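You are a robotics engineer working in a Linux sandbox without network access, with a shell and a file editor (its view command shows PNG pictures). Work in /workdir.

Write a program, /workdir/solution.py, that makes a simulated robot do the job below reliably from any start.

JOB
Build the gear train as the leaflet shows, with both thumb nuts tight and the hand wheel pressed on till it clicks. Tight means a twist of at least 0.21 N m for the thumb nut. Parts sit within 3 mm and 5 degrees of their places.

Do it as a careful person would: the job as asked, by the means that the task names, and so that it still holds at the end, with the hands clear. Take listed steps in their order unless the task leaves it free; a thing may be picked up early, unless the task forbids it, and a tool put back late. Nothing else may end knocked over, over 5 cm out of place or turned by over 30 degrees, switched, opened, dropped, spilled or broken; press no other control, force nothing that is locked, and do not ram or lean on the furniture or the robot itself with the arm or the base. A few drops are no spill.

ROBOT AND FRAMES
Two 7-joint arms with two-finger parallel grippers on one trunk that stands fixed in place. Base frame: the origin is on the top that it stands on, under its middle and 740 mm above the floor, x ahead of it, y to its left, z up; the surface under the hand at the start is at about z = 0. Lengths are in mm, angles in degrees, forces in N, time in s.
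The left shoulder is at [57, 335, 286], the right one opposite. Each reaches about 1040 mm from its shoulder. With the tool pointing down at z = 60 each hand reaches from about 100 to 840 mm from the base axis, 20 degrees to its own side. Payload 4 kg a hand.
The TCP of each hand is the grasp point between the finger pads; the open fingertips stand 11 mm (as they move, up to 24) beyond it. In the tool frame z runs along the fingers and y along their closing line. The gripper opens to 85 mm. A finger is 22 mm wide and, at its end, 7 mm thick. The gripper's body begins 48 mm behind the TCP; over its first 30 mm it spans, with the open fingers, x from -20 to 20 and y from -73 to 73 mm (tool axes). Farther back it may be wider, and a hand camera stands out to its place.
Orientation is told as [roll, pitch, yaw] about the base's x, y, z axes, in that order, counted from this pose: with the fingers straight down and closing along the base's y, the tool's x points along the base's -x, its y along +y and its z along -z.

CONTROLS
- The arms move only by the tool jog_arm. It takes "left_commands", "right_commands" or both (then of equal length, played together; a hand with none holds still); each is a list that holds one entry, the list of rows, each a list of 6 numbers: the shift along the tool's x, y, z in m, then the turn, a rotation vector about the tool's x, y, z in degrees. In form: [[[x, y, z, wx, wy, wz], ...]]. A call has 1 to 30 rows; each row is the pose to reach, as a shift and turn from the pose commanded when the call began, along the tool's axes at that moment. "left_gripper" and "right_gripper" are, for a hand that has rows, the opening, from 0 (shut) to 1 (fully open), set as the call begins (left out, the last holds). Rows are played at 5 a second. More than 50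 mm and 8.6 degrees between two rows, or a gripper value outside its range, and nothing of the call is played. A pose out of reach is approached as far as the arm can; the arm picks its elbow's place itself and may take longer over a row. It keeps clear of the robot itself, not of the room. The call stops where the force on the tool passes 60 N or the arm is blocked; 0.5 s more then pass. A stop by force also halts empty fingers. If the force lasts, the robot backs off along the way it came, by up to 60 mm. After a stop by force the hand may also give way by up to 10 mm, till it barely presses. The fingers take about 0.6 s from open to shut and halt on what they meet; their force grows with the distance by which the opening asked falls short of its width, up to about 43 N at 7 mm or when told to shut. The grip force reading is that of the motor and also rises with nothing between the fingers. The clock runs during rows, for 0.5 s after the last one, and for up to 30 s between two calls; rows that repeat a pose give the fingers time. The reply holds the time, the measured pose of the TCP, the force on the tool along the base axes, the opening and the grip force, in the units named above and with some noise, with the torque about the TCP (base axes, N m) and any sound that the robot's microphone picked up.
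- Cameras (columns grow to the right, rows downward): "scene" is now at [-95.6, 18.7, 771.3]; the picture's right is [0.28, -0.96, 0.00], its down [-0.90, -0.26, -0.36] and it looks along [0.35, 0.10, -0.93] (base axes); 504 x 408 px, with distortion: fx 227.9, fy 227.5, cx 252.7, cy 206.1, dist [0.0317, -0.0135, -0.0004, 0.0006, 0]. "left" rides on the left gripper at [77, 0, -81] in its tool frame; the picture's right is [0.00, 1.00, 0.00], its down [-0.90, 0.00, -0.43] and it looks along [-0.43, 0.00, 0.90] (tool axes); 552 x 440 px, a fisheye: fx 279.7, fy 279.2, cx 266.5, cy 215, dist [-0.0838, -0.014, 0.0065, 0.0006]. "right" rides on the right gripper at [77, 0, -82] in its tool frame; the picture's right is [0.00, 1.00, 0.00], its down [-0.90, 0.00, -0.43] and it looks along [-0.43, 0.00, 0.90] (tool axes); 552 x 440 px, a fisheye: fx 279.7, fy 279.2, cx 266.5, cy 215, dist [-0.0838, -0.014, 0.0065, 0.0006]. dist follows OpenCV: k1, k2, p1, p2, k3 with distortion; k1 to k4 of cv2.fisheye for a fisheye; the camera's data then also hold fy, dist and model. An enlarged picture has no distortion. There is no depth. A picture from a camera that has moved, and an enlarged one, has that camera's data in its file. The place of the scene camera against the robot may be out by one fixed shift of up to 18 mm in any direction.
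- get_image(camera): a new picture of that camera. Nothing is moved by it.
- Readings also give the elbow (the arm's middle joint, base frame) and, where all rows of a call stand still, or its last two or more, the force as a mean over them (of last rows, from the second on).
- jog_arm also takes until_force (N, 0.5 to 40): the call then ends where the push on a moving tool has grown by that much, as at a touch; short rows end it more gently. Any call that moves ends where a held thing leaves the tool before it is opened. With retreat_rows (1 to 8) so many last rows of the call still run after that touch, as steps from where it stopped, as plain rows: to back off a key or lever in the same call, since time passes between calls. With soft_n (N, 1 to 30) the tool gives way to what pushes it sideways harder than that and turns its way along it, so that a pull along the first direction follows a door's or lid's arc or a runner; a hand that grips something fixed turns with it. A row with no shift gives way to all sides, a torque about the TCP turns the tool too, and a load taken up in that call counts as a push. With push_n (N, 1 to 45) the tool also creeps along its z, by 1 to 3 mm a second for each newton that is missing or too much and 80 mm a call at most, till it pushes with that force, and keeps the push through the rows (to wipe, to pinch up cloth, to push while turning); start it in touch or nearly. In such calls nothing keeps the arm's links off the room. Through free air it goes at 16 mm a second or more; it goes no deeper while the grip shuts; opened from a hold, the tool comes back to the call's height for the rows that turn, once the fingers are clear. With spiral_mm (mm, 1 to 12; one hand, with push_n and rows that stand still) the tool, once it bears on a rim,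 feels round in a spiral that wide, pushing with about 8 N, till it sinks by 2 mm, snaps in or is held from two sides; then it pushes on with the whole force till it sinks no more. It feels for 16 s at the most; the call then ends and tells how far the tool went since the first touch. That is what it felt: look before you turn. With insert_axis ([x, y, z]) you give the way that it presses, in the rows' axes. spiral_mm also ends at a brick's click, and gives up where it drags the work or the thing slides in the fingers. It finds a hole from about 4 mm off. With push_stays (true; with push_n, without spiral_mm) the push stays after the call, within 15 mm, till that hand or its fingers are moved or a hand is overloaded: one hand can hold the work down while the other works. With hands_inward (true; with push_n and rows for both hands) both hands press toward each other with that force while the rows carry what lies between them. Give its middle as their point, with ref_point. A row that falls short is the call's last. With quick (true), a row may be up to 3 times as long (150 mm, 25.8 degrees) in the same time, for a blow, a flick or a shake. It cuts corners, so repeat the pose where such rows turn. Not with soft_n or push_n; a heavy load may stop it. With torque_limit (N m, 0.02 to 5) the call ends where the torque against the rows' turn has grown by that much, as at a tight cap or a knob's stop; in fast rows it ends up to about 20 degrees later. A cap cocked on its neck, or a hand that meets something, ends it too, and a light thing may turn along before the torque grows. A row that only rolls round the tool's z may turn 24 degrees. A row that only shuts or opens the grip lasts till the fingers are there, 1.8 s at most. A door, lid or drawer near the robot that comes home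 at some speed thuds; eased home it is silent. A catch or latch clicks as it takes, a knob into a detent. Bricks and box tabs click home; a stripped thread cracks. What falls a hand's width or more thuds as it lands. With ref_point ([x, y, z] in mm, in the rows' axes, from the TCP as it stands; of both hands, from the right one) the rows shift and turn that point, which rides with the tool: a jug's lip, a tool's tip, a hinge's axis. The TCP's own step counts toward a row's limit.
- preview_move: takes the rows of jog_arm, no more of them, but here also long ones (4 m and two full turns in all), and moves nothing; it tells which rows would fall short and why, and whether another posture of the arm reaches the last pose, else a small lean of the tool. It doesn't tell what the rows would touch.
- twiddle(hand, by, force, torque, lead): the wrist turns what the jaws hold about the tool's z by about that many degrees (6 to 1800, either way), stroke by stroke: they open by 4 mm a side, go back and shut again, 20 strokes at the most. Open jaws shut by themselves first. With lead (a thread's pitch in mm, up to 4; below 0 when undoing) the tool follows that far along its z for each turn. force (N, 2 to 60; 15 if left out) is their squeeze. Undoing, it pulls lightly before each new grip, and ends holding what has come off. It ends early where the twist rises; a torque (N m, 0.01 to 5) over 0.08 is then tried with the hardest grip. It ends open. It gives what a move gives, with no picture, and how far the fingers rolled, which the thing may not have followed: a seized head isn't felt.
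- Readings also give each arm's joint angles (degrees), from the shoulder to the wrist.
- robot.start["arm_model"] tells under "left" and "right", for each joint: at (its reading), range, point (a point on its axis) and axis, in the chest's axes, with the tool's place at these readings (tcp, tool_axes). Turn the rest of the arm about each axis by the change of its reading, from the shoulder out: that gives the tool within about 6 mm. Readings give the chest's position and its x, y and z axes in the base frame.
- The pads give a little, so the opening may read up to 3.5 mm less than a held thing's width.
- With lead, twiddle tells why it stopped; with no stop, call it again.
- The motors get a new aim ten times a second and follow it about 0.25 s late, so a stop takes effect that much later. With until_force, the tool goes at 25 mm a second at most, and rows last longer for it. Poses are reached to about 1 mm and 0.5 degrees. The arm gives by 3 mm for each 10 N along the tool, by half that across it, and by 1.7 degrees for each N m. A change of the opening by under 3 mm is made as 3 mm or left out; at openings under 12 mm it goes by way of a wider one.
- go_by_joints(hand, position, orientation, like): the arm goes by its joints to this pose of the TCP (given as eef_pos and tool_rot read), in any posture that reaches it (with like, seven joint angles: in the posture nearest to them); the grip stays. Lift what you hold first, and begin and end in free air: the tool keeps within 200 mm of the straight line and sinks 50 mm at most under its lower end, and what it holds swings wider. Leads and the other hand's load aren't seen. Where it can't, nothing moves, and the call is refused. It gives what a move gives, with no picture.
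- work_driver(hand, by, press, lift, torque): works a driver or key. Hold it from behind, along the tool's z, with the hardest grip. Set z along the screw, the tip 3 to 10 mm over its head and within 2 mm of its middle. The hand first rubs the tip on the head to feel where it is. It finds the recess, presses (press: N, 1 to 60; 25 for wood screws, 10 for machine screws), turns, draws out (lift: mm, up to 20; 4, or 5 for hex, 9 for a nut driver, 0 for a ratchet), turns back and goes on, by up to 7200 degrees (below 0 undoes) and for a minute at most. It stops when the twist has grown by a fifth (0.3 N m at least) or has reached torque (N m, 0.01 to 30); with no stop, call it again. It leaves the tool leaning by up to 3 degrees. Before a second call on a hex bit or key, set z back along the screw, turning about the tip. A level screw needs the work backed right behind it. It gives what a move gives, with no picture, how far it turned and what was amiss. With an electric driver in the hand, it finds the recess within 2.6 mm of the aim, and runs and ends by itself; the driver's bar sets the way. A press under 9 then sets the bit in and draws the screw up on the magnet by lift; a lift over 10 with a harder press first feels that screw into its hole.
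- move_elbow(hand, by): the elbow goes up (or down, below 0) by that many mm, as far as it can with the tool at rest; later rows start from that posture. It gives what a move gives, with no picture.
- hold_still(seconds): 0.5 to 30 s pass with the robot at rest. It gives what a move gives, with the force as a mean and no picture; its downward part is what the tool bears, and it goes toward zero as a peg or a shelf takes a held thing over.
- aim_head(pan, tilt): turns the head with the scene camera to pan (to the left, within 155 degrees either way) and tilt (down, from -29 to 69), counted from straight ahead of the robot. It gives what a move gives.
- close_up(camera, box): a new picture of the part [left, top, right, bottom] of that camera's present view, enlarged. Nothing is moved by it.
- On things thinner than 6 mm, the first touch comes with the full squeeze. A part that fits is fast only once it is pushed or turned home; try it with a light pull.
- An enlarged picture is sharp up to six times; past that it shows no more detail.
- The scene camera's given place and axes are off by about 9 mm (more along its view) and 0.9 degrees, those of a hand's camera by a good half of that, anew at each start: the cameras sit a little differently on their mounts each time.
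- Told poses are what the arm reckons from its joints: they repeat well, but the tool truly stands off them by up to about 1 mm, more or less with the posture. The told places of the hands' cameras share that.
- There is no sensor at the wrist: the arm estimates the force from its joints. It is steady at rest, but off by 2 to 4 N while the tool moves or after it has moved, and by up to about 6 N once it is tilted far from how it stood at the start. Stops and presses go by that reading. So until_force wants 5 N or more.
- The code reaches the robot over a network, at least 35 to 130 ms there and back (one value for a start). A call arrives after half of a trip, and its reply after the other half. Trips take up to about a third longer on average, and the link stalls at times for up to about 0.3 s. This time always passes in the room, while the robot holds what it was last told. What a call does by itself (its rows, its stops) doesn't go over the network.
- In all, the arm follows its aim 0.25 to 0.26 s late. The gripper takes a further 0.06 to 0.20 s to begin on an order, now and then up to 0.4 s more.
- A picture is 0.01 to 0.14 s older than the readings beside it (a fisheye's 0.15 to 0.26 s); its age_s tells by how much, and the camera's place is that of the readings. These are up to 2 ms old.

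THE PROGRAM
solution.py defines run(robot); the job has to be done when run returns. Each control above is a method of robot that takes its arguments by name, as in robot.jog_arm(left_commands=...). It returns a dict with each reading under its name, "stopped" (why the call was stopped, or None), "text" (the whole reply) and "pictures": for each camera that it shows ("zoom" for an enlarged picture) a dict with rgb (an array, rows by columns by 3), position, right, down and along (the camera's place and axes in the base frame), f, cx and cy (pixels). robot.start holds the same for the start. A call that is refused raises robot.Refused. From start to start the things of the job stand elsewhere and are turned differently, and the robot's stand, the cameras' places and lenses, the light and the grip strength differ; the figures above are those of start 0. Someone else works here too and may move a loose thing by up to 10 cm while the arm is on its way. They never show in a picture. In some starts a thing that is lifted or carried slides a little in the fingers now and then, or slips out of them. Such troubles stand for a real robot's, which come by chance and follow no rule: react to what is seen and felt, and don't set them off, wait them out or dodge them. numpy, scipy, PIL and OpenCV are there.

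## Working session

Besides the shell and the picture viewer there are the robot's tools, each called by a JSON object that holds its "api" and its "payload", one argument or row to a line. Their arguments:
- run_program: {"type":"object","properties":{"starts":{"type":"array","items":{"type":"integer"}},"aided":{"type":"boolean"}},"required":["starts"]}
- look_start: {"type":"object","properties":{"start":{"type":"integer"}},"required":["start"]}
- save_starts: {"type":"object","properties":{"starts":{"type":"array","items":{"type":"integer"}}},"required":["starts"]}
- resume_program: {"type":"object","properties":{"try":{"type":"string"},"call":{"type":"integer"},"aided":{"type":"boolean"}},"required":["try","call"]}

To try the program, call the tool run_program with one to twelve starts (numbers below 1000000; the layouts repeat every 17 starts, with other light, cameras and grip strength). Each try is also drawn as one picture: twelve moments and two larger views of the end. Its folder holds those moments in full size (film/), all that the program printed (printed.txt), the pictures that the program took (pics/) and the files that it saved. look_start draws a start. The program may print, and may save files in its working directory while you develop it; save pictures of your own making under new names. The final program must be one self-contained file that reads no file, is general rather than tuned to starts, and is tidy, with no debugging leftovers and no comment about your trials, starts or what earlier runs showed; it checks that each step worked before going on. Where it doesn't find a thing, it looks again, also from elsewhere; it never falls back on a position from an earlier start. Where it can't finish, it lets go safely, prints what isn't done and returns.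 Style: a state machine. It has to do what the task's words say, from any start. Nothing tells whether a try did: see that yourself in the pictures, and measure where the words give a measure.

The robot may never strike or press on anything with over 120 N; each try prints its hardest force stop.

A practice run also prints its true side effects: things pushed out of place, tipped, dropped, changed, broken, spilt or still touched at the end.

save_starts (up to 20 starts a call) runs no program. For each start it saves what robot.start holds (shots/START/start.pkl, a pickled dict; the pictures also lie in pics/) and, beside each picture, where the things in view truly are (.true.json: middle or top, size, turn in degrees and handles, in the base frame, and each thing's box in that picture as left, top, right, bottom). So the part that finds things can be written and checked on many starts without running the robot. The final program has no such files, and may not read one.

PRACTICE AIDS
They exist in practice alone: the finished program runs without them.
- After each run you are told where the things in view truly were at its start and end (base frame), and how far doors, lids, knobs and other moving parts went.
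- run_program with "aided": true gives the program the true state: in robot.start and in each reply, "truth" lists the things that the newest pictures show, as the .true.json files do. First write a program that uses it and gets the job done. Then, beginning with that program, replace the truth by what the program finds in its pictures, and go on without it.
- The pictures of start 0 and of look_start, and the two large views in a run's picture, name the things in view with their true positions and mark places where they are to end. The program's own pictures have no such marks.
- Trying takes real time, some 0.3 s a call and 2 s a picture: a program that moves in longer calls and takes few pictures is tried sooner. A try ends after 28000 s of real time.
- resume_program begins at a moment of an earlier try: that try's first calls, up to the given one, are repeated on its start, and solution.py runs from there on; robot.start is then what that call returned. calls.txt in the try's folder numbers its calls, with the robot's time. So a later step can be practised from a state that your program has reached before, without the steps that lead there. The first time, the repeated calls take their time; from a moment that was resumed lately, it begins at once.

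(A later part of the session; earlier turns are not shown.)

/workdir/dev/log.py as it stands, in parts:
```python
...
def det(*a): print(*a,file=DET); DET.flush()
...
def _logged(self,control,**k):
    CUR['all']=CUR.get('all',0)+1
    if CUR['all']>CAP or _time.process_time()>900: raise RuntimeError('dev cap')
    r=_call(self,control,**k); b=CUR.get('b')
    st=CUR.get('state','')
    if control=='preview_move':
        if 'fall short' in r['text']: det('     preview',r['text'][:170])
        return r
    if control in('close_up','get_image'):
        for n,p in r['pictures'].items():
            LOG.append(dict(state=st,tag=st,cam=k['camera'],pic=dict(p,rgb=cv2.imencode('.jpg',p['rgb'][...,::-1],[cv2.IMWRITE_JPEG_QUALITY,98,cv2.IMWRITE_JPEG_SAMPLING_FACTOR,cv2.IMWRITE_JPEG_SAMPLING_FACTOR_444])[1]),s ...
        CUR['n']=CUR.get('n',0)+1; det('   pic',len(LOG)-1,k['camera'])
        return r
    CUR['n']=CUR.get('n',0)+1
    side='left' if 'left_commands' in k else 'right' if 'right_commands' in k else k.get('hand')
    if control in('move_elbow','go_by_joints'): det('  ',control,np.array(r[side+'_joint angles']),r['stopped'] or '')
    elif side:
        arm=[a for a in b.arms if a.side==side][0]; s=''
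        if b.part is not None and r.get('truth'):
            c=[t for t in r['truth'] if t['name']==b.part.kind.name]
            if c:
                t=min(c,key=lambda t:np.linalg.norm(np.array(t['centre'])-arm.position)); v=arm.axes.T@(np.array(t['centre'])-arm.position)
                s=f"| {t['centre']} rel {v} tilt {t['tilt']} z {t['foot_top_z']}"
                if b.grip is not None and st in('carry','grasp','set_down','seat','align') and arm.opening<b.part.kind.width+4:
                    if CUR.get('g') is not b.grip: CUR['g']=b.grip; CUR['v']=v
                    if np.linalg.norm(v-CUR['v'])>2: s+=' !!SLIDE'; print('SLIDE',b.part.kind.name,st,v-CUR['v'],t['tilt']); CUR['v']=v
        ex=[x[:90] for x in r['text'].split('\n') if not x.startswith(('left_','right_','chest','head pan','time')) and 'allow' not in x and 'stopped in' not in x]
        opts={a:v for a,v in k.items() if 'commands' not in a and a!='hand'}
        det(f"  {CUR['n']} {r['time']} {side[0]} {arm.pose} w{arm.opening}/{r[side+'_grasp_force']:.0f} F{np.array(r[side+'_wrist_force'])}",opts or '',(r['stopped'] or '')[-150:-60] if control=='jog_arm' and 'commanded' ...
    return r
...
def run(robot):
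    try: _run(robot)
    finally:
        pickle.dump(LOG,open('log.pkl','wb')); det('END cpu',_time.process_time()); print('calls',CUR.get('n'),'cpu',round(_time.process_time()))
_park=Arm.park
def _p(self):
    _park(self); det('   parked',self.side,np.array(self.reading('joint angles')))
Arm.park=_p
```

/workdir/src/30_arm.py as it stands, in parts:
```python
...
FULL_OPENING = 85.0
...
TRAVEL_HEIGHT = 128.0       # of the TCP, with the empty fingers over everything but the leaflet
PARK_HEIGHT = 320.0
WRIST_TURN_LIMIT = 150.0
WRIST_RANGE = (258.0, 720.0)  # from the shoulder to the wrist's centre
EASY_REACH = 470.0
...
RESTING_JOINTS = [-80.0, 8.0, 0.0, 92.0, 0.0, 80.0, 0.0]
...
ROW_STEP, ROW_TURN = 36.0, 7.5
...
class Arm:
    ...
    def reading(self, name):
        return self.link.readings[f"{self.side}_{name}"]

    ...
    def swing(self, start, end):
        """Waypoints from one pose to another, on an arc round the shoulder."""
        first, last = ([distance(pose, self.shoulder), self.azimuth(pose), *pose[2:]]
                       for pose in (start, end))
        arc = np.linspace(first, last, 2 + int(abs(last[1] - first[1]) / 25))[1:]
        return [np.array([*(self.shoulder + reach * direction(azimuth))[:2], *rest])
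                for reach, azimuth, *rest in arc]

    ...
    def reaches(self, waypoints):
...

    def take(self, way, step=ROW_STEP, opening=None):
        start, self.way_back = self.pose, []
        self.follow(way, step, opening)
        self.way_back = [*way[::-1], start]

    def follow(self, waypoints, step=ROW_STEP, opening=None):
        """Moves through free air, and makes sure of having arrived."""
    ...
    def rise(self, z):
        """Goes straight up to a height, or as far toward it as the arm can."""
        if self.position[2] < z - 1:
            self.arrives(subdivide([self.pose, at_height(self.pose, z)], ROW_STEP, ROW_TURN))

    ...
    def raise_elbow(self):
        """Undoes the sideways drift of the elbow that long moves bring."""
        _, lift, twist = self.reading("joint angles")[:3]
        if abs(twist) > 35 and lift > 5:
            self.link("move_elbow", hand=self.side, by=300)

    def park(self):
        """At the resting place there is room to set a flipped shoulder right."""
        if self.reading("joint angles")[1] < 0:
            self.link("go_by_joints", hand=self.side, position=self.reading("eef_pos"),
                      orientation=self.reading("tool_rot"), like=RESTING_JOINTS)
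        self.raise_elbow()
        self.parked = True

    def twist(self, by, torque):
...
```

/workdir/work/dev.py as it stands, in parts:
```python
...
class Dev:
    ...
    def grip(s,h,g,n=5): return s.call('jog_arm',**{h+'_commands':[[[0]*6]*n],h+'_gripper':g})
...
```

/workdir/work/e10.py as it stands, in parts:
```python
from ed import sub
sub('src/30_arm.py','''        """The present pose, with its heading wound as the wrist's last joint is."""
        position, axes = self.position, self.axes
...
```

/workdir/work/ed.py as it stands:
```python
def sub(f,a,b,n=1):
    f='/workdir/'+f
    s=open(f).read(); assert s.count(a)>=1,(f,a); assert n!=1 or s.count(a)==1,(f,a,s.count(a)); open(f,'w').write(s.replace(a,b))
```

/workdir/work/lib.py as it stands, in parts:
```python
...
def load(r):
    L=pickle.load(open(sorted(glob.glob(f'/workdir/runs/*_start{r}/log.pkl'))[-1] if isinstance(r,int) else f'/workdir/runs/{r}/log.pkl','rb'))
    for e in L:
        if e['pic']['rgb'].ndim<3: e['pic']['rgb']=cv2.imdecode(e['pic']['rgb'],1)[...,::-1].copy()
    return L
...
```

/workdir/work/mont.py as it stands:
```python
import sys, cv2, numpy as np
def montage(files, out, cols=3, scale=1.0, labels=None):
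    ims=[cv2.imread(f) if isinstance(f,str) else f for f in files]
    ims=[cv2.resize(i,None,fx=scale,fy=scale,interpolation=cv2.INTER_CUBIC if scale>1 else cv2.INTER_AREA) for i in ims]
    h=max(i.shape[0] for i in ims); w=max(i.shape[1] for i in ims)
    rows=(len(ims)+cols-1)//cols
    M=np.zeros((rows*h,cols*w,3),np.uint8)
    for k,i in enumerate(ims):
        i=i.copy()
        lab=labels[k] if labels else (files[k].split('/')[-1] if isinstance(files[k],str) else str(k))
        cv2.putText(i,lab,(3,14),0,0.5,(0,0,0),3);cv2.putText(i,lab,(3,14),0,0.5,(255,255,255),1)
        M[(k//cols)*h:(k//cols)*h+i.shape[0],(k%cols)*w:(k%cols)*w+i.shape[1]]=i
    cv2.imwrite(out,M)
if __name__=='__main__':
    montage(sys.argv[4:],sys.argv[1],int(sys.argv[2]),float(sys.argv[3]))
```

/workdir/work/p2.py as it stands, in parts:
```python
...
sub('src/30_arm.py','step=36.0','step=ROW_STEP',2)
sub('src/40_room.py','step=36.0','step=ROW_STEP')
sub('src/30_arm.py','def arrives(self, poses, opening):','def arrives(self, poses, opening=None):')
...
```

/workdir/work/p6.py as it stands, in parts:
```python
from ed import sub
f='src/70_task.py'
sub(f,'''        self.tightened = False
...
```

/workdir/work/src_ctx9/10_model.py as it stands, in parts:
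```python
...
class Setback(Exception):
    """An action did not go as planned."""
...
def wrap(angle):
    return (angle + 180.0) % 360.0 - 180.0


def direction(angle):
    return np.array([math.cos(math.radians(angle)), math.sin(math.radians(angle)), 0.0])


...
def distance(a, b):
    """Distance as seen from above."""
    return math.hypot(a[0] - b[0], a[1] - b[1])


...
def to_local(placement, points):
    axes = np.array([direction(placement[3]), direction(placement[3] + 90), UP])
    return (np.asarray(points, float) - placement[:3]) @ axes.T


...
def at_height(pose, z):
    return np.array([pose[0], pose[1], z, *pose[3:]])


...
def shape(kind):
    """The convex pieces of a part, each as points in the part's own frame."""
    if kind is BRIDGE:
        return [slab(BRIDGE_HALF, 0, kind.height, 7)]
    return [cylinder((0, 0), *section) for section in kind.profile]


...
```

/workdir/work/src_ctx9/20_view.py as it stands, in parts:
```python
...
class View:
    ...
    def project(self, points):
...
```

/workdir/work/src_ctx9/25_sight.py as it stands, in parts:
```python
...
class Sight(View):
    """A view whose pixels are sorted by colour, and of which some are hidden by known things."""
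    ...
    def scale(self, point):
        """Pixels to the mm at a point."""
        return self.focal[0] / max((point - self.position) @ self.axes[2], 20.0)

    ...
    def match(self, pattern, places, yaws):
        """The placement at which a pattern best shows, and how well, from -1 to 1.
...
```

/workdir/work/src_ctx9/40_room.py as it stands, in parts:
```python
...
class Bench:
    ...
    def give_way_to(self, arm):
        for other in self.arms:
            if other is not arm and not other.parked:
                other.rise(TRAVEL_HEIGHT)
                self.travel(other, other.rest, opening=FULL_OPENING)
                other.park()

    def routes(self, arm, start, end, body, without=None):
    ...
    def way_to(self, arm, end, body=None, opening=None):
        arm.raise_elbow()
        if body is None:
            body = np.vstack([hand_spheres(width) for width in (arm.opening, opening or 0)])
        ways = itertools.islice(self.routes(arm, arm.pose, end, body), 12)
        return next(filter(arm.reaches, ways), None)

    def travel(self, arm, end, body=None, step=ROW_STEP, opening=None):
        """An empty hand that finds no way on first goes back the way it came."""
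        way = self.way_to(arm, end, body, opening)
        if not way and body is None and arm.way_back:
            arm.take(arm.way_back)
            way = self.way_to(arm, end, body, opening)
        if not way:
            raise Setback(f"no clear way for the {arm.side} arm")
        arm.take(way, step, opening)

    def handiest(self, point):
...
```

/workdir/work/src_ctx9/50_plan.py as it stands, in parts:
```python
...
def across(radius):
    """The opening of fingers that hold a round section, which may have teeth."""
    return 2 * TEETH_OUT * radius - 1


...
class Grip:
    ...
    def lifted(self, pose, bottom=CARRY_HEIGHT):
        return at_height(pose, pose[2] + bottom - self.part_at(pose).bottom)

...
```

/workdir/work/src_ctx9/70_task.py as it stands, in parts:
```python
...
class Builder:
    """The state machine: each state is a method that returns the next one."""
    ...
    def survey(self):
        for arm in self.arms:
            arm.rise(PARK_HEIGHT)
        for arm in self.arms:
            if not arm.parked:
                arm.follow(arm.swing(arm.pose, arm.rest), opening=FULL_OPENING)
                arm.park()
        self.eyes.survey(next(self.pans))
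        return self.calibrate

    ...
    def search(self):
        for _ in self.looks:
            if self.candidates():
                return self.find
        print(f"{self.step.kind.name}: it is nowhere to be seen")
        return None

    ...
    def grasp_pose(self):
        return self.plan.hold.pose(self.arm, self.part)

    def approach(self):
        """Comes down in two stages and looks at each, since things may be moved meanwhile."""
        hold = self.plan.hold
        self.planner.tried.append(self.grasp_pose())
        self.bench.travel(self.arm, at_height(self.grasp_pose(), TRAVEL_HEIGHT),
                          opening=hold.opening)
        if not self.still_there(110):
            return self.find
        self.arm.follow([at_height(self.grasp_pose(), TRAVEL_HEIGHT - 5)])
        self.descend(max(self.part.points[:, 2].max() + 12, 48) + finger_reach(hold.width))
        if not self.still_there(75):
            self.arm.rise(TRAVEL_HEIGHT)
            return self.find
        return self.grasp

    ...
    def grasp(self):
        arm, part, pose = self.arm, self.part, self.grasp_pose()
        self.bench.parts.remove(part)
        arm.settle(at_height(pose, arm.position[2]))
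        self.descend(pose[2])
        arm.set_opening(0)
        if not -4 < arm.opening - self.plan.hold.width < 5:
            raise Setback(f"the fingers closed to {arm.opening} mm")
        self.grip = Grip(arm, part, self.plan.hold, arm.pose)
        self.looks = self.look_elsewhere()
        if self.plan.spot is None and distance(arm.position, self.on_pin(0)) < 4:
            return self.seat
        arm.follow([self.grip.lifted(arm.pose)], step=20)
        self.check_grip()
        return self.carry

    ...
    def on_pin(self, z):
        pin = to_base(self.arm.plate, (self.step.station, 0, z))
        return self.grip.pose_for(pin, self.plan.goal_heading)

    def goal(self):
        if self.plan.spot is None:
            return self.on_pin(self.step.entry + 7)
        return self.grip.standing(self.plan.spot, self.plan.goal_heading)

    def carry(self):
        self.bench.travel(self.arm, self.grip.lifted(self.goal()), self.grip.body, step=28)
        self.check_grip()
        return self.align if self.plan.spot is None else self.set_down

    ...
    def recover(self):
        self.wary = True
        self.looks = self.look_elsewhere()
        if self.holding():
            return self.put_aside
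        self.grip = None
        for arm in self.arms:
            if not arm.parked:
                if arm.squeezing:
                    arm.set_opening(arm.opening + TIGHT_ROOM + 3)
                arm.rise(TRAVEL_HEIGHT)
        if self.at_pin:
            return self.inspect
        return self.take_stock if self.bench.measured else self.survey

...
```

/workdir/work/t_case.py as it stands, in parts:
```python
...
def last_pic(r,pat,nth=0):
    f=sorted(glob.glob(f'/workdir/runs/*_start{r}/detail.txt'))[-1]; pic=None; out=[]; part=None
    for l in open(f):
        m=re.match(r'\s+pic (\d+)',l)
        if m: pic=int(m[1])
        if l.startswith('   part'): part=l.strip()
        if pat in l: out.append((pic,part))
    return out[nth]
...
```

```bash
cd /workdir; python3 - <<'E'
import glob,re,pickle,numpy as np,sys
sys.path.insert(0,'work')
from lib import *
for f in sorted(glob.glob('runs/0[123]*_start*/detail.txt')):
    T=open(f).read().split('\n')
    hits=[i for i,l in enumerate(T) if l.startswith('SETBACK') and 'held thing' in l]
    if not hits: continue
    try:
        L=pickle.load(open(f.replace('detail.txt','log.pkl'),'rb')); plate=L[-1]['snap']['plate']
    except Exception: plate=None
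    for i in hits:
        st=[l for l in T[:i] if re.match(r'[A-Z_]+ ',l)][-1]
        plan=[l for l in T[:i] if l.startswith('  plan')][-1]
        g=max(k for k in range(i) if T[k].startswith('GRASP'))
        ts=[float(l.split()[1]) for l in T[g:i] if re.match(r'  \d+ \d',l) and ('gripper\': 0.0' in l)]
        m=re.search(r'\d+ ([\d.]+) [lr] \[([^\]]*)\]',T[i-1]) or re.search(r'\d+ ([\d.]+) [lr] \[([^\]]*)\]',T[i-2])
        if not m: continue
        p=np.array(m.group(2).split(),float)
        print(f.split('/')[1],st[:28].ljust(28),'lean %3.0f'%p[4],'dt %.1f'%(float(m.group(1))-ts[0]) if ts else '', None if plate is None else to_local(plate,p[:3]).round())
E
```

```text
012_start47 CARRY long pillar cpu 7      lean   0 dt 4.9 None
012_start47 FINISH long pillar cpu 8     lean  -0 dt 1.0 None
014_start28 CARRY long pillar cpu 7      lean  -0 dt 4.8 None
015_start54 CARRY thumb nut cpu 5        lean   0 dt 8.2 None
015_start62 GRASP blue pinion cpu 2      lean   0 dt 2.5 None
017_start112 GRASP yellow gear cpu 9      lean  -0 dt 1.6 None
018_start121 CARRY long pillar cpu 17     lean   0 dt 3.5 None
023_start143 CARRY red gear cpu 6         lean   0 dt 3.1 [-130.   10.  136.]
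025_start151 CARRY thumb nut cpu 17       lean -42 dt 11.1 [ -10. -173.  124.]
025_start154 GRASP blue pinion cpu 6      lean   0 dt 1.6 [ 41. 146. 165.]
026_start162 GRASP short spacer cpu 8     lean   0 dt 1.2 [-191. -108.  100.]
027_start172 CARRY hand wheel cpu 17      lean  -0 dt 3.8 [106.  32. 126.]
029_start184 GRASP green gear cpu 10      lean   0 dt 1.3 [-221.   -8.  119.]
032_start190 CARRY green gear cpu 12      lean -18 dt 5.5 [  59. -111.  128.]
032_start191 CARRY green gear cpu 14      lean   0 dt 4.4 [-194.   78.  143.]
033_start195 GRASP hand wheel cpu 17      lean  -0 dt 1.9 [423.  43. 127.]
033_start200 GRASP yellow gear cpu 9      lean   0 dt 1.2 [-194.  122.  115.]
033_start200 CARRY short spacer cpu 13    lean  -0 dt 3.1 [-114.   50.  123.]
035_start217 CARRY long pillar cpu 12     lean   0 dt 4.2 [ 26.  76. 137.]
036_start227 CARRY red gear cpu 13        lean  -0 dt 3.1 [-116.   35.  135.]
036_start228 CARRY yellow gear cpu 11     lean   0 dt 3.1 [ 10. -58. 144.]
036_start228 CARRY green gear cpu 17      lean   0 dt 3.1 [-104.  -73.  144.]
036_start229 CARRY red gear cpu 7         lean   0 dt 3.5 [-96.   8. 136.]
036_start229 CARRY long pillar cpu 54     lean  36 dt 4.0 [ 122. -122.  125.]
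036_start229 GRASP thumb nut cpu 64       lean -36 dt 1.7 [134. 138. 125.]
036_start231 GRASP yellow gear cpu 19     lean  -0 dt 1.8 [ -21. -114.  144.]
036_start231 CARRY blue pinion cpu 33     lean  60 dt 6.5 [  46. -120.  130.]
036_start231 GRASP blue pinion cpu 41     lean   0 dt 1.5 [ -31. -119.  160.]
036_start232 GRASP blue pinion cpu 73     lean   0 dt 2.0 [282. 165. 136.]
036_start232 CARRY thumb nut cpu 98       lean   0 dt 6.3 [131. 166. 124.]
036_start232 GRASP thumb nut cpu 102      lean -44 dt 1.5 [-130.   78.  124.]
036_start240 CARRY red gear cpu 7         lean   0 dt 4.5 [-53.  -1. 135.]
```

```bash
cd /workdir; cat src/25_sight.py; cat work/show.py; awk '/^DROP/{n++} n==2' runs/036_start227/detail.txt | grep -E "pic [0-9]+ (left|right)|part short|^[A-Z]" | head -70 | cut -c1-150
```

```text
# ---------------------------------------------------------------------------- outlines

WOOD_SHARES = (0.435, 0.345, 0.22)      # of red, green and blue in the table's colour
NEUTRAL = (0.24, 0.30, 0.46)
PALETTE = {     # relative to the table's colour: the three shares, least and most brightness
    "wood": ((0.333, 0.333, 0.333), 0.62, 1.5),
    "murky": ((0.333, 0.333, 0.333), 0.0, 0.42),
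    "red": ((0.57, 0.19, 0.24), 0.12, 0.9),
    "orange": ((0.50, 0.30, 0.20), 0.25, 1.2),
    "yellow": ((0.41, 0.42, 0.17), 0.2, 1.3),
    "green": ((0.15, 0.49, 0.36), 0.1, 0.9),
    "blue": ((0.12, 0.23, 0.65), 0.2, 1.2),
    "purple": ((0.21, 0.17, 0.62), 0.2, 1.3),
    "black": ((0.28, 0.31, 0.41), 0.0, 0.33),
    "grey": (NEUTRAL, 0.6, 1.15),
    "white": (NEUTRAL, 1.55, 9.0),
}


def pixels_like(rgb, colour, tolerance):
    """The lit pixels that have about the hue of a colour, and their share of the picture."""
    pixels = cv2.blur(rgb, (5, 5))[::4, ::4].reshape(-1, 3).astype(float)
    total = pixels.sum(1) + 1
    gaps = np.linalg.norm(pixels / total[:, None] - np.divide(colour, sum(colour)), axis=1)
    alike = (gaps < tolerance) & (total > 110)
    return pixels[alike], alike.mean()


def wood_colour(rgb, before=None):
    """The table's colour in a picture; as it was before, if too little of it shows.

    In a camera's first picture, whatever its cast, it is the warmest of the common colours.
    """
    if before is None:
        pixels, _ = pixels_like(rgb, WOOD_SHARES, 0.13)
        coolness = pixels[:, 2] / pixels[:, 0]
        before = np.median(pixels[coolness <= np.percentile(coolness, 35)], 0)
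    for _ in range(3):
        pixels, share = pixels_like(rgb, before, 0.04)
        if share > 0.08:
            before = np.median(pixels, 0)
    return before


def holes(mask):
    """The small gaps in a mask."""
    _, labels, boxes, _ = cv2.connectedComponentsWithStats(np.uint8(~mask))
    return (boxes[:, cv2.CC_STAT_AREA] < mask.size / 50)[labels] & ~mask


def hulls(mask):
    """The convex hulls of those patches of a mask that fill most of theirs."""
    filled = np.zeros(mask.shape, np.uint8)
    for outline in cv2.findContours(np.uint8(mask), cv2.RETR_EXTERNAL, cv2.CHAIN_APPROX_SIMPLE)[0]:
        hull = cv2.convexHull(outline)
        if cv2.contourArea(outline) > cv2.contourArea(hull) / 2:
            cv2.fillConvexPoly(filled, hull, 1)
    return filled > 0


class Sight(View):
    """A view whose pixels are sorted by colour, and of which some are hidden by known things."""

    def __init__(self, picture, mount, wood):
        super().__init__(picture, mount)
        relative = cv2.GaussianBlur(self.rgb.astype(np.float32), (0, 0), 0.8) / wood
        relative = (relative + 0.08 * np.array(NEUTRAL)).astype(np.float32)
        shares, level = relative / relative.sum(2, keepdims=True), np.log(relative.mean(2))
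        self.gaps = {}
        for name, (own, least, most) in PALETTE.items():
            excess = level - np.clip(level, math.log(least + 1e-3), math.log(most))
            self.gaps[name] = np.hypot(np.linalg.norm(shares - np.float32(own), axis=2),
                                       0.2 * excess)
        self.maps = {}
        self.hidden = np.zeros(self.rgb.shape[:2], bool)

    def likeness(self, colours):
        """From 1 on these colours to -1 on the others."""
        if colours not in self.maps:
            own = np.min([self.gaps[name] for name in colours], 0)
            other = np.min([gap for name, gap in self.gaps.items() if name not in colours], 0)
            likeness = np.clip(2 * (other - own) / (other + own + 0.01), -1, 1)
            if colours == PILLAR.colours:
                sheen = self.gaps["grey"] == other
                likeness[sheen & hulls(likeness > 0)] = 1
            if "wood" not in colours:
                likeness[holes(likeness > 0)] = 1
            self.maps[colours] = likeness
        return np.where(self.hidden, 0, self.maps[colours])

    def scale(self, point):
        """Pixels to the mm at a point."""
        return self.focal[0] / max((point - self.position) @ self.axes[2], 20.0)

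    def sample(self, image, pixels):
        return map_coordinates(image, [pixels[..., 1], pixels[..., 0]], order=1)

    def cover(self, solids, margin=0.0):
        """The pixels that convex solids cover."""
        mask = np.zeros(self.rgb.shape[:2], np.uint8)
        for solid in solids:
            ahead = solid[(solid - self.position) @ self.axes[2] > 15]
            if len(ahead) > 2:
                hull = cv2.convexHull(np.int32(np.round(self.project(ahead) * 8)))
                cv2.fillConvexPoly(mask, hull, 1, shift=3)
                if margin:
                    width = min(100, round(2 * margin * self.scale(ahead.mean(0))))
                    cv2.polylines(mask, [hull], True, 1, max(1, width), shift=3)
        return mask > 0

    def without(self, solids, margin=0.0):
        """This sight with some more things hidden."""
        sight = copy.copy(self)
        sight.hidden = self.hidden | self.cover(solids, margin)
        return sight

    def share_seen(self, solids):
        points = np.concatenate(solids)
        points = (points + points.mean(0)) / 2
        if np.min((points - self.position) @ self.axes[2]) < 30:
            return 0.0
        return self.sample(np.float32(~self.hidden), self.project(points)).mean()

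    def agreement(self, colours, solids):
        """How well a patch of colour and the solids overlap, from 0 to 1, their very edge aside."""
        inside = self.cover(solids)
        width = 2 * max(1, round(0.7 * self.scale(solids[0].mean(0)))) + 1
        edge = cv2.morphologyEx(np.uint8(inside), cv2.MORPH_GRADIENT, np.ones((width, width))) > 0
        counted = self.cover(solids, 8.0) & ~edge & ~self.hidden
        inside, patch = inside[counted], self.likeness(colours)[counted] > 0
        return (inside & patch).sum() / ((inside | patch).sum() + 1)

    def match(self, pattern, places, yaws):
        """The placement at which a pattern best shows, and how well, from -1 to 1.

        The pattern pairs colours with the points of a thing that should show them.
        """
        scores = np.zeros((len(yaws), len(places)))
        for colours, points in pattern:
            likeness = self.likeness(colours)
            for row, yaw in zip(scores, yaws):
                placed = places[:, None] + to_base((0, 0, 0, yaw), points)
                row += self.sample(likeness, self.project(placed)).mean(1) / len(pattern)
        turn, place = np.unravel_index(scores.argmax(), scores.shape)
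        return np.array([*places[place], yaws[turn]]), scores.max()

    def patches(self, colours, z):
        """The middle pixel of each whole patch of these colours, and its area at a height."""
        mask = self.likeness(colours) > 0
        if colours == PILLAR.colours:       # the fringe of a hidden dark thing is no patch
            mask = self.maps[colours] > 0
        _, labels, boxes, middles = cv2.connectedComponentsWithStats(np.uint8(mask))
        cut = {0, *labels[[0, -1]].ravel(), *labels[:, [0, -1]].ravel()}
        whole = set(np.unique(labels[~self.hidden])) - cut
        return [(pixel, area / self.scale(self.on_level(pixel, z)) ** 2)
                for label, (pixel, area) in enumerate(zip(middles, boxes[:, cv2.CC_STAT_AREA]))
                if area > 20 and label in whole]


class Trace:
    """Points along the outline of some solids, each with where that edge shows in a picture."""

    def __init__(self, sight, likeness, solids, reach):
        points = np.concatenate(solids)
        pixels = sight.project(points)
        self.sight, self.scale = sight, sight.scale(points.mean(0))
        blends, normals, first = [], [], 0
        for solid in solids:
            own = np.float32(pixels[first:first + len(solid)])
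            corners = first + cv2.convexHull(own, returnPoints=False).ravel()
            sides = pixels[np.roll(corners, -1)] - pixels[corners]
            lengths = np.r_[0, np.cumsum(np.linalg.norm(sides, axis=1))]
            marks = np.arange(0, lengths[-1], max(self.scale, lengths[-1] / 200))
            side, share = np.divmod(np.interp(marks, lengths, np.arange(len(lengths))), 1)
            side = side.astype(int) % len(corners)
            blends.append(np.c_[corners[side], np.roll(corners, -1)[side], share])
            normals.append(sides[side, ::-1] * (1, -1) / np.diff(lengths)[side, None])
            first += len(solid)
        self.blends, self.normals = np.concatenate(blends), np.concatenate(normals)
        self.find_edges(likeness, sight.cover(solids), self.pixels(points), reach * self.scale)

    def pixels(self, points):
        a, b = points[self.blends[:, :2].T.astype(int)]
        return self.sight.project(a + (b - a) * self.blends[:, 2:])

    def find_edges(self, likeness, covered, outline, reach):
        steps = np.linspace(-1, 1, 41) * max(reach, 3.0)
        profiles = self.sight.sample(likeness, outline[:, None]
                                     + steps[:, None] * self.normals[:, None])
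        sums = np.cumsum(profiles, 1)
        last, rows = np.minimum(sums.argmax(1), len(steps) - 2), np.arange(len(outline))
        inner, outer = profiles[rows, last], profiles[rows, last + 1]
        offsets = steps[last] + (steps[1] - steps[0]) * inner / np.maximum(inner - outer, 1e-6)
        good = (inner > 0) & (outer < 0) & (sums[rows, last] > 2)
        good &= sums[rows, last] - sums[:, -1] > 2
        good &= self.sight.sample(np.float32(covered), outline + 2.5 * self.normals) < 0.5
        self.edges = (outline + offsets[:, None] * self.normals)[good]
        self.blends, self.normals = self.blends[good], self.normals[good]

    def misses(self, points):
        return ((self.pixels(points) - self.edges) * self.normals).sum(1) / self.scale


def fit(sights, colours, solids_at, spreads, reaches):
    """The changes, of about these spreads, that lay the solids' outline on the edges of a colour.

    Each round looks for edges within its reach. The outline may be wider or narrower all round.
    """
    likenesses = [sight.likeness(colours) for sight in sights]
    changes = np.zeros(len(spreads))
    stiffness = np.diag(1 / np.r_[spreads, 0.7] ** 2)
    for reach in reaches:
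        solids = solids_at(changes)
        traces = [Trace(sight, likeness, solids, reach)
                  for sight, likeness in zip(sights, likenesses) if sight.share_seen(solids)]

        def misses(values):
            points = np.concatenate(solids_at(values))
            return np.concatenate([[]] + [trace.misses(points) for trace in traces])

        base = misses(changes)
        slopes = [(misses(changes + nudge) - base) / 0.05 for nudge in 0.05 * np.eye(len(changes))]
        slopes = np.array([*slopes, np.ones(len(base))])
        weights = np.ones(len(base))
        for _ in range(5):
            step = -np.linalg.solve(slopes * weights @ slopes.T + stiffness,
                                    slopes * weights @ base + stiffness @ np.r_[changes, 0])
            weights = 1 / (1 + ((base + step @ slopes) / (reach / 3)) ** 2) ** 2
        changes = changes + step[:-1]
    solids_at(changes)
    return changes


import sys; sys.path.insert(0,'/workdir/work')
from lib import *
def show(run,idx,cols=3,scale=1.0,out='/workdir/work/m.png'):
    L=load(int(run) if run.isdigit() else run)
    montage([L[i]['pic']['rgb'][...,::-1].copy() for i in idx],out,cols,scale,[f"{i} {L[i]['tag']} {L[i]['kind']}" for i in idx])
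if __name__=='__main__':
    show(sys.argv[1],[int(x) for x in sys.argv[4:]],int(sys.argv[2]),float(sys.argv[3]))
DROP
RECOVER short spacer cpu 23
TAKE_STOCK short spacer cpu 23
FIND short spacer cpu 24
SEARCH short spacer cpu 24
   pic 79 right
   pic 80 right
   pic 81 left
   pic 82 left
   pic 83 right
   pic 84 right
   pic 85 right
   pic 86 right
   pic 87 left
   pic 88 left
   pic 89 right
   pic 90 right
   pic 91 left
   pic 92 left
   pic 93 right
   pic 94 right
   part short spacer [ 311.1 -500.9   -0. ] yaw -0 tilt 0 q 0.91  | err [  11.1 -360.9  -12. ] tilt 90
FIND short spacer cpu 36
EXAMINE short spacer cpu 36
   pic 95 right
   pic 96 right
   pic 97 right
FIND short spacer cpu 37
SEARCH short spacer cpu 37
   pic 98 right
   pic 99 right
   pic 100 right
   part short spacer [  12.3 -235.9    0. ] yaw -0 tilt 0 q 0.90  | err [-287.7  -95.9  -12. ] tilt 90
FIND short spacer cpu 38
EXAMINE short spacer cpu 38
   pic 101 left
   pic 102 left
   pic 103 left
FIND short spacer cpu 39
SEARCH short spacer cpu 39
   pic 104 right
   pic 105 left
   pic 106 left
   pic 107 right
   pic 108 right
   pic 109 left
   pic 110 left
   pic 111 right
   pic 112 right
   pic 113 left
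   part short spacer [342.2 -73.7  -0. ] yaw 0 tilt 0 q 0.92  | err [ 42.2  66.3 -12. ] tilt 90
FIND short spacer cpu 56
EXAMINE short spacer cpu 56
   pic 114 left
   pic 115 left
   pic 116 left
FIND short spacer cpu 57
SEARCH short spacer cpu 57
   pic 117 left
   pic 118 right
   pic 119 right
   pic 120 right
   pic 121 right
   pic 122 right
   part short spacer [ 428.2 -186.7    0. ] yaw 0 tilt -0 q 0.69  | err [128.2 -46.7 -12. ] tilt 90
FIND short spacer cpu 60
EXAMINE short spacer cpu 60
   pic 123 right
   pic 124 right
   pic 125 right
```

```bash
cd /workdir/work; cat > t_sp.py <<'E'
from lib import *
import fake
ims=[];lab=[]
for run_,lo,hi in (('036_start227',73,125),('036_start232',40,130)):
    L=load(run_); n=0
    for i in range(lo,hi):
        e=L[i]
        t=[t for t in e['truth'] or [] if t['name']=='short spacer']
        if not t or e['state'] not in('search','take_stock','examine'): continue
        c=np.array(t[0]['centre'],float)
        if c[2]<8: continue
        m=e['snap']['mount'] if e['cam']=='scene' else e['snap']['arms'][e['cam']=='right'][0]
        v=Sight(e['pic'],m,np.array([150,120,80.]))
        px=v.project(c); s=v.scale(c); H,W=v.rgb.shape[:2]
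        if not(0<px[0]<W and 0<px[1]<H): continue
        r=int(60*s); M=np.float32([[150/r,0,150-px[0]*150/r],[0,150/r,150-px[1]*150/r]])
        ims.append(cv2.warpAffine(v.rgb[...,::-1].copy(),M,(300,300))); lab.append(f"{run_[-3:]} {i} {e['cam']}"); n+=1
        print(run_,i,to_local(e['snap']['plate'],c),t[0]['tilt'])
        if n==4: break
montage(ims,'m.png',4,1.0,lab)
E
python3 t_sp.py
```

```text
036_start227 76 [-38.85  37.71  17.  ] 90
036_start227 77 [-38.85  37.71  17.  ] 90
036_start227 79 [-38.85  37.71  17.  ] 90
036_start227 80 [-38.85  37.71  17.  ] 90
036_start232 57 [-29.5   93.02  29.  ] 90
036_start232 63 [-29.5   93.02  29.  ] 90
036_start232 65 [-29.5   93.02  29.  ] 90
036_start232 66 [-29.5   93.02  29.  ] 90
```

View /workdir/work/m.png

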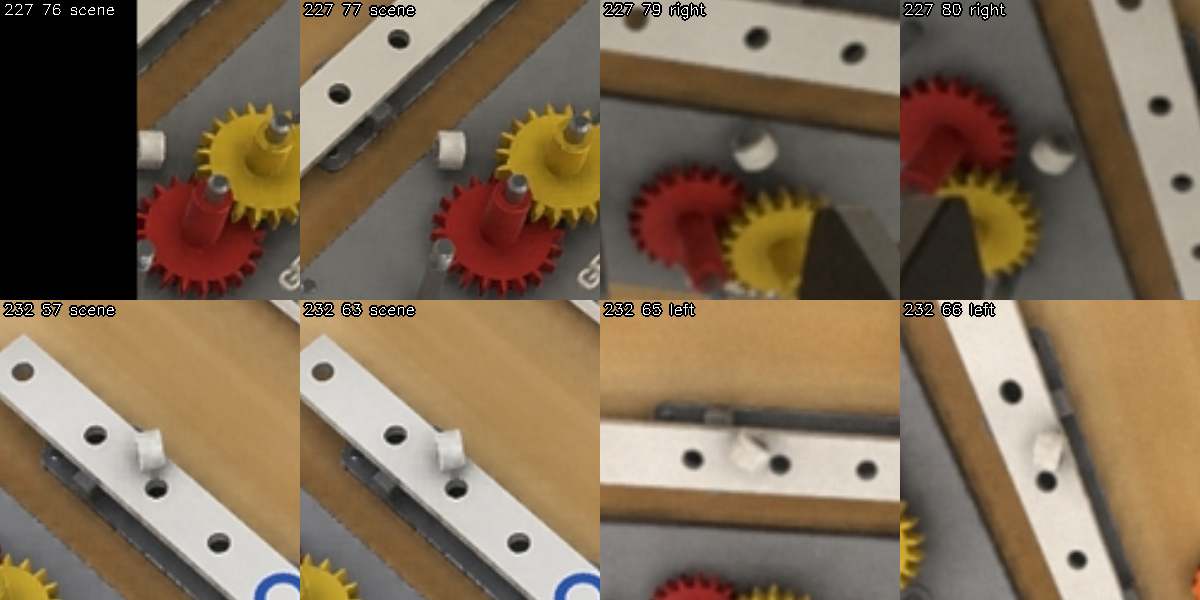

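```bash
cd /workdir/work; cat > e11.py <<'E'
from ed import sub
sub('src/30_arm.py','''    def park(self):
        """At the resting place there is room to set a flipped shoulder right."""
        if self.reading("joint angles")[1] < 0:
            self.link("go_by_joints", hand=self.side, position=self.reading("eef_pos"),
                      orientation=self.reading("tool_rot"), like=RESTING_JOINTS)
        self.raise_elbow()
        self.parked = True
''','''    def park(self, way):
        """Goes to rest; by the joints, high up, if the way fails or a joint has flipped over."""
        if way and self.reaches(way):
            self.take(way, opening=FULL_OPENING)
        if distance(self.position, self.rest) > 10 or min(self.reading("joint angles")[1::4]) < 0:
            self.rise(SWING_HEIGHT)
            if self.position[2] < PARK_HEIGHT:
                raise Setback(f"no clear way for the {self.side} arm")
            self.link("go_by_joints", hand=self.side, like=RESTING_JOINTS,
                      position=at_height(self.rest, SWING_HEIGHT)[:3].tolist(),
                      orientation=[0.0, 0.0, float(wrap(self.rest[3] + 180))])
            self.take([self.rest], opening=FULL_OPENING)
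        self.raise_elbow()
        self.parked = True
''')
sub('src/30_arm.py','''PARK_HEIGHT = 320.0
''','''PARK_HEIGHT = 320.0
SWING_HEIGHT = 360.0        # from which a move by the joints cannot sink onto the leaflet
''')
sub('src/40_room.py','''                self.travel(other, other.rest, opening=FULL_OPENING)
                other.park()
''','''                other.park(self.way_on(other, other.rest, FULL_OPENING))
''')
sub('src/40_room.py','''    def travel(self, arm, end, body=None, step=ROW_STEP, opening=None):
        """An empty hand that finds no way on first goes back the way it came."""
        way = self.way_to(arm, end, body, opening)
        if not way and body is None and arm.way_back:
            arm.take(arm.way_back)
            way = self.way_to(arm, end, body, opening)
        if not way:
            raise Setback(f"no clear way for the {arm.side} arm")
        arm.take(way, step, opening)
''','''    def way_on(self, arm, end, opening):
        """An empty hand that finds no way on first goes back the way it came."""
        way = self.way_to(arm, end, opening=opening)
        if not way and arm.way_back and arm.reaches(arm.way_back):
            arm.take(arm.way_back)
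            way = self.way_to(arm, end, opening=opening)
        return way
''')
sub('src/30_arm.py','''    def take(self, way, step=ROW_STEP, opening=None):
        start''','''    def take(self, way, step=ROW_STEP, opening=None):
        if not way:
            raise Setback(f"no clear way for the {self.side} arm")
        start''')
sub('src/30_arm.py','''                raise Setback(f"no clear way for the {self.side} arm")
            self.link("go_by''','''                raise Setback(f"the {self.side} arm cannot rise")
            self.link("go_by''')
sub('src/70_task.py','''                arm.follow(arm.swing(arm.pose, arm.rest), opening=FULL_OPENING)
                arm.park()
''','''                arm.park(arm.swing(arm.pose, arm.rest))
''')
sub('src/70_task.py','''        hold = self.plan.hold
        self.planner.tried.append(self.grasp_pose())
        self.bench.travel(self.arm, at_height(self.grasp_pose(), TRAVEL_HEIGHT),
                          opening=hold.opening)
''','''        hold, hover = self.plan.hold, at_height(self.grasp_pose(), TRAVEL_HEIGHT)
        self.planner.tried.append(self.grasp_pose())
        self.arm.take(self.bench.way_on(self.arm, hover, hold.opening), opening=hold.opening)
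''')
sub('src/70_task.py','''        self.bench.travel(self.arm, self.grip.lifted(self.goal()), self.grip.body, step=28)
''','''        way = self.bench.way_to(self.arm, self.grip.lifted(self.goal()), self.grip.body)
        self.arm.take(way, step=28)
''')
sub('src/70_task.py','''        arm, part, pose = self.arm, self.part, self.grasp_pose()
''','''        arm, part, hold, pose = self.arm, self.part, self.plan.hold, self.grasp_pose()
''')
sub('src/70_task.py','''        if not -4 < arm.opening - self.plan.hold.width < 5:
            raise Setback(f"the fingers closed to {arm.opening} mm")
        self.grip''','''        sections = [across(radius) for radius, _, _ in part.kind.profile if part.toppled]
        widths = [width for width in (hold.width, *sections) if -4 < arm.opening - width < 5]
        if not widths:
            raise Setback(f"the fingers closed to {arm.opening} mm")
        self.plan.hold = replace(hold, width=widths[0])
        self.grip''')
sub('src/70_task.py','''            return self.put_aside
        self.grip = None
''','''            return self.put_aside
        if self.grip and distance(self.arm.position, self.on_pin(0)) < 15:
            self.at_pin = True      # it may have dropped right onto it
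        self.grip = None
''')
E
python3 e11.py; cd ..; python3 - <<'E'
s=open('/workdir/dev/log.py').read()
s=s.replace("def _p(self):\n    _park(self);","def _p(self,way):\n    _park(self,way);")
s=s.replace("det('  ',control,np.array(r[side+'_joint angles']),r['stopped'] or '')","det('  ',control,np.array(r[side+'_joint angles']),r['stopped'] or '',[x for x in r['text'].split('\\n') if 'leant' in x] or '')")
s=s.replace("    elif side:\n","    elif side:\n        if r[side+'_joint angles'][5]<0 and not CUR.get('flip'+side): print('FLIP',side,st); det('FLIP',r[side+'_joint angles'])\n        CUR['flip'+side]=r[side+'_joint angles'][5]<0; CUR['elb']=min(CUR.get('elb',999),r[side+'_elbow'][2])\n")
s=s.replace("print('calls',CUR.get('n'),","print('calls',CUR.get('n'),'elbow',CUR.get('elb'),")
open('/workdir/dev/log.py','w').write(s)
E
cat dev/states.py; cat > dev/t_park.py <<'E'

# ======== practice only: start swing, then flip the wrist and park again
def _frun(self):
    self.survey()
    for arm in self.arms:
        print(arm.side,np.array(self.link.robot.start[arm.side+'_joint angles']).round(),'->',np.array(arm.reading('joint angles')).round())
    if self.link.robot.start['left_joint angles'][0]<-100 or self.link.robot.start['left_eef_pos'][1]<100:
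      for arm in self.arms:
        az=80*arm.sign
        def P(r,h,l): return np.array([*(arm.shoulder+r*direction(az))[:2],200,az+h,l])
        try:
            for p in (P(520,0,0),P(520,0,45),P(480,80,45),P(420,80,0),P(420,0,0)):
                arm.follow([p]); print(arm.pose,np.array(arm.reading('joint angles')).round())
        except Setback as s: print(s)
        try: arm.park(arm.swing(arm.pose,arm.rest))
        except Setback as s: print(s)
        print('parked',arm.pose,np.array(arm.reading('joint angles')).round())
Builder.run=_frun
E
./mk.sh log dev/t_park.py
```

```text
STATES='survey calibrate take_stock find search examine choose_grasp approach grasp carry set_down align seat bed leave draw_back tighten press inspect recover put_aside finish'.split()
2121 solution.py
```

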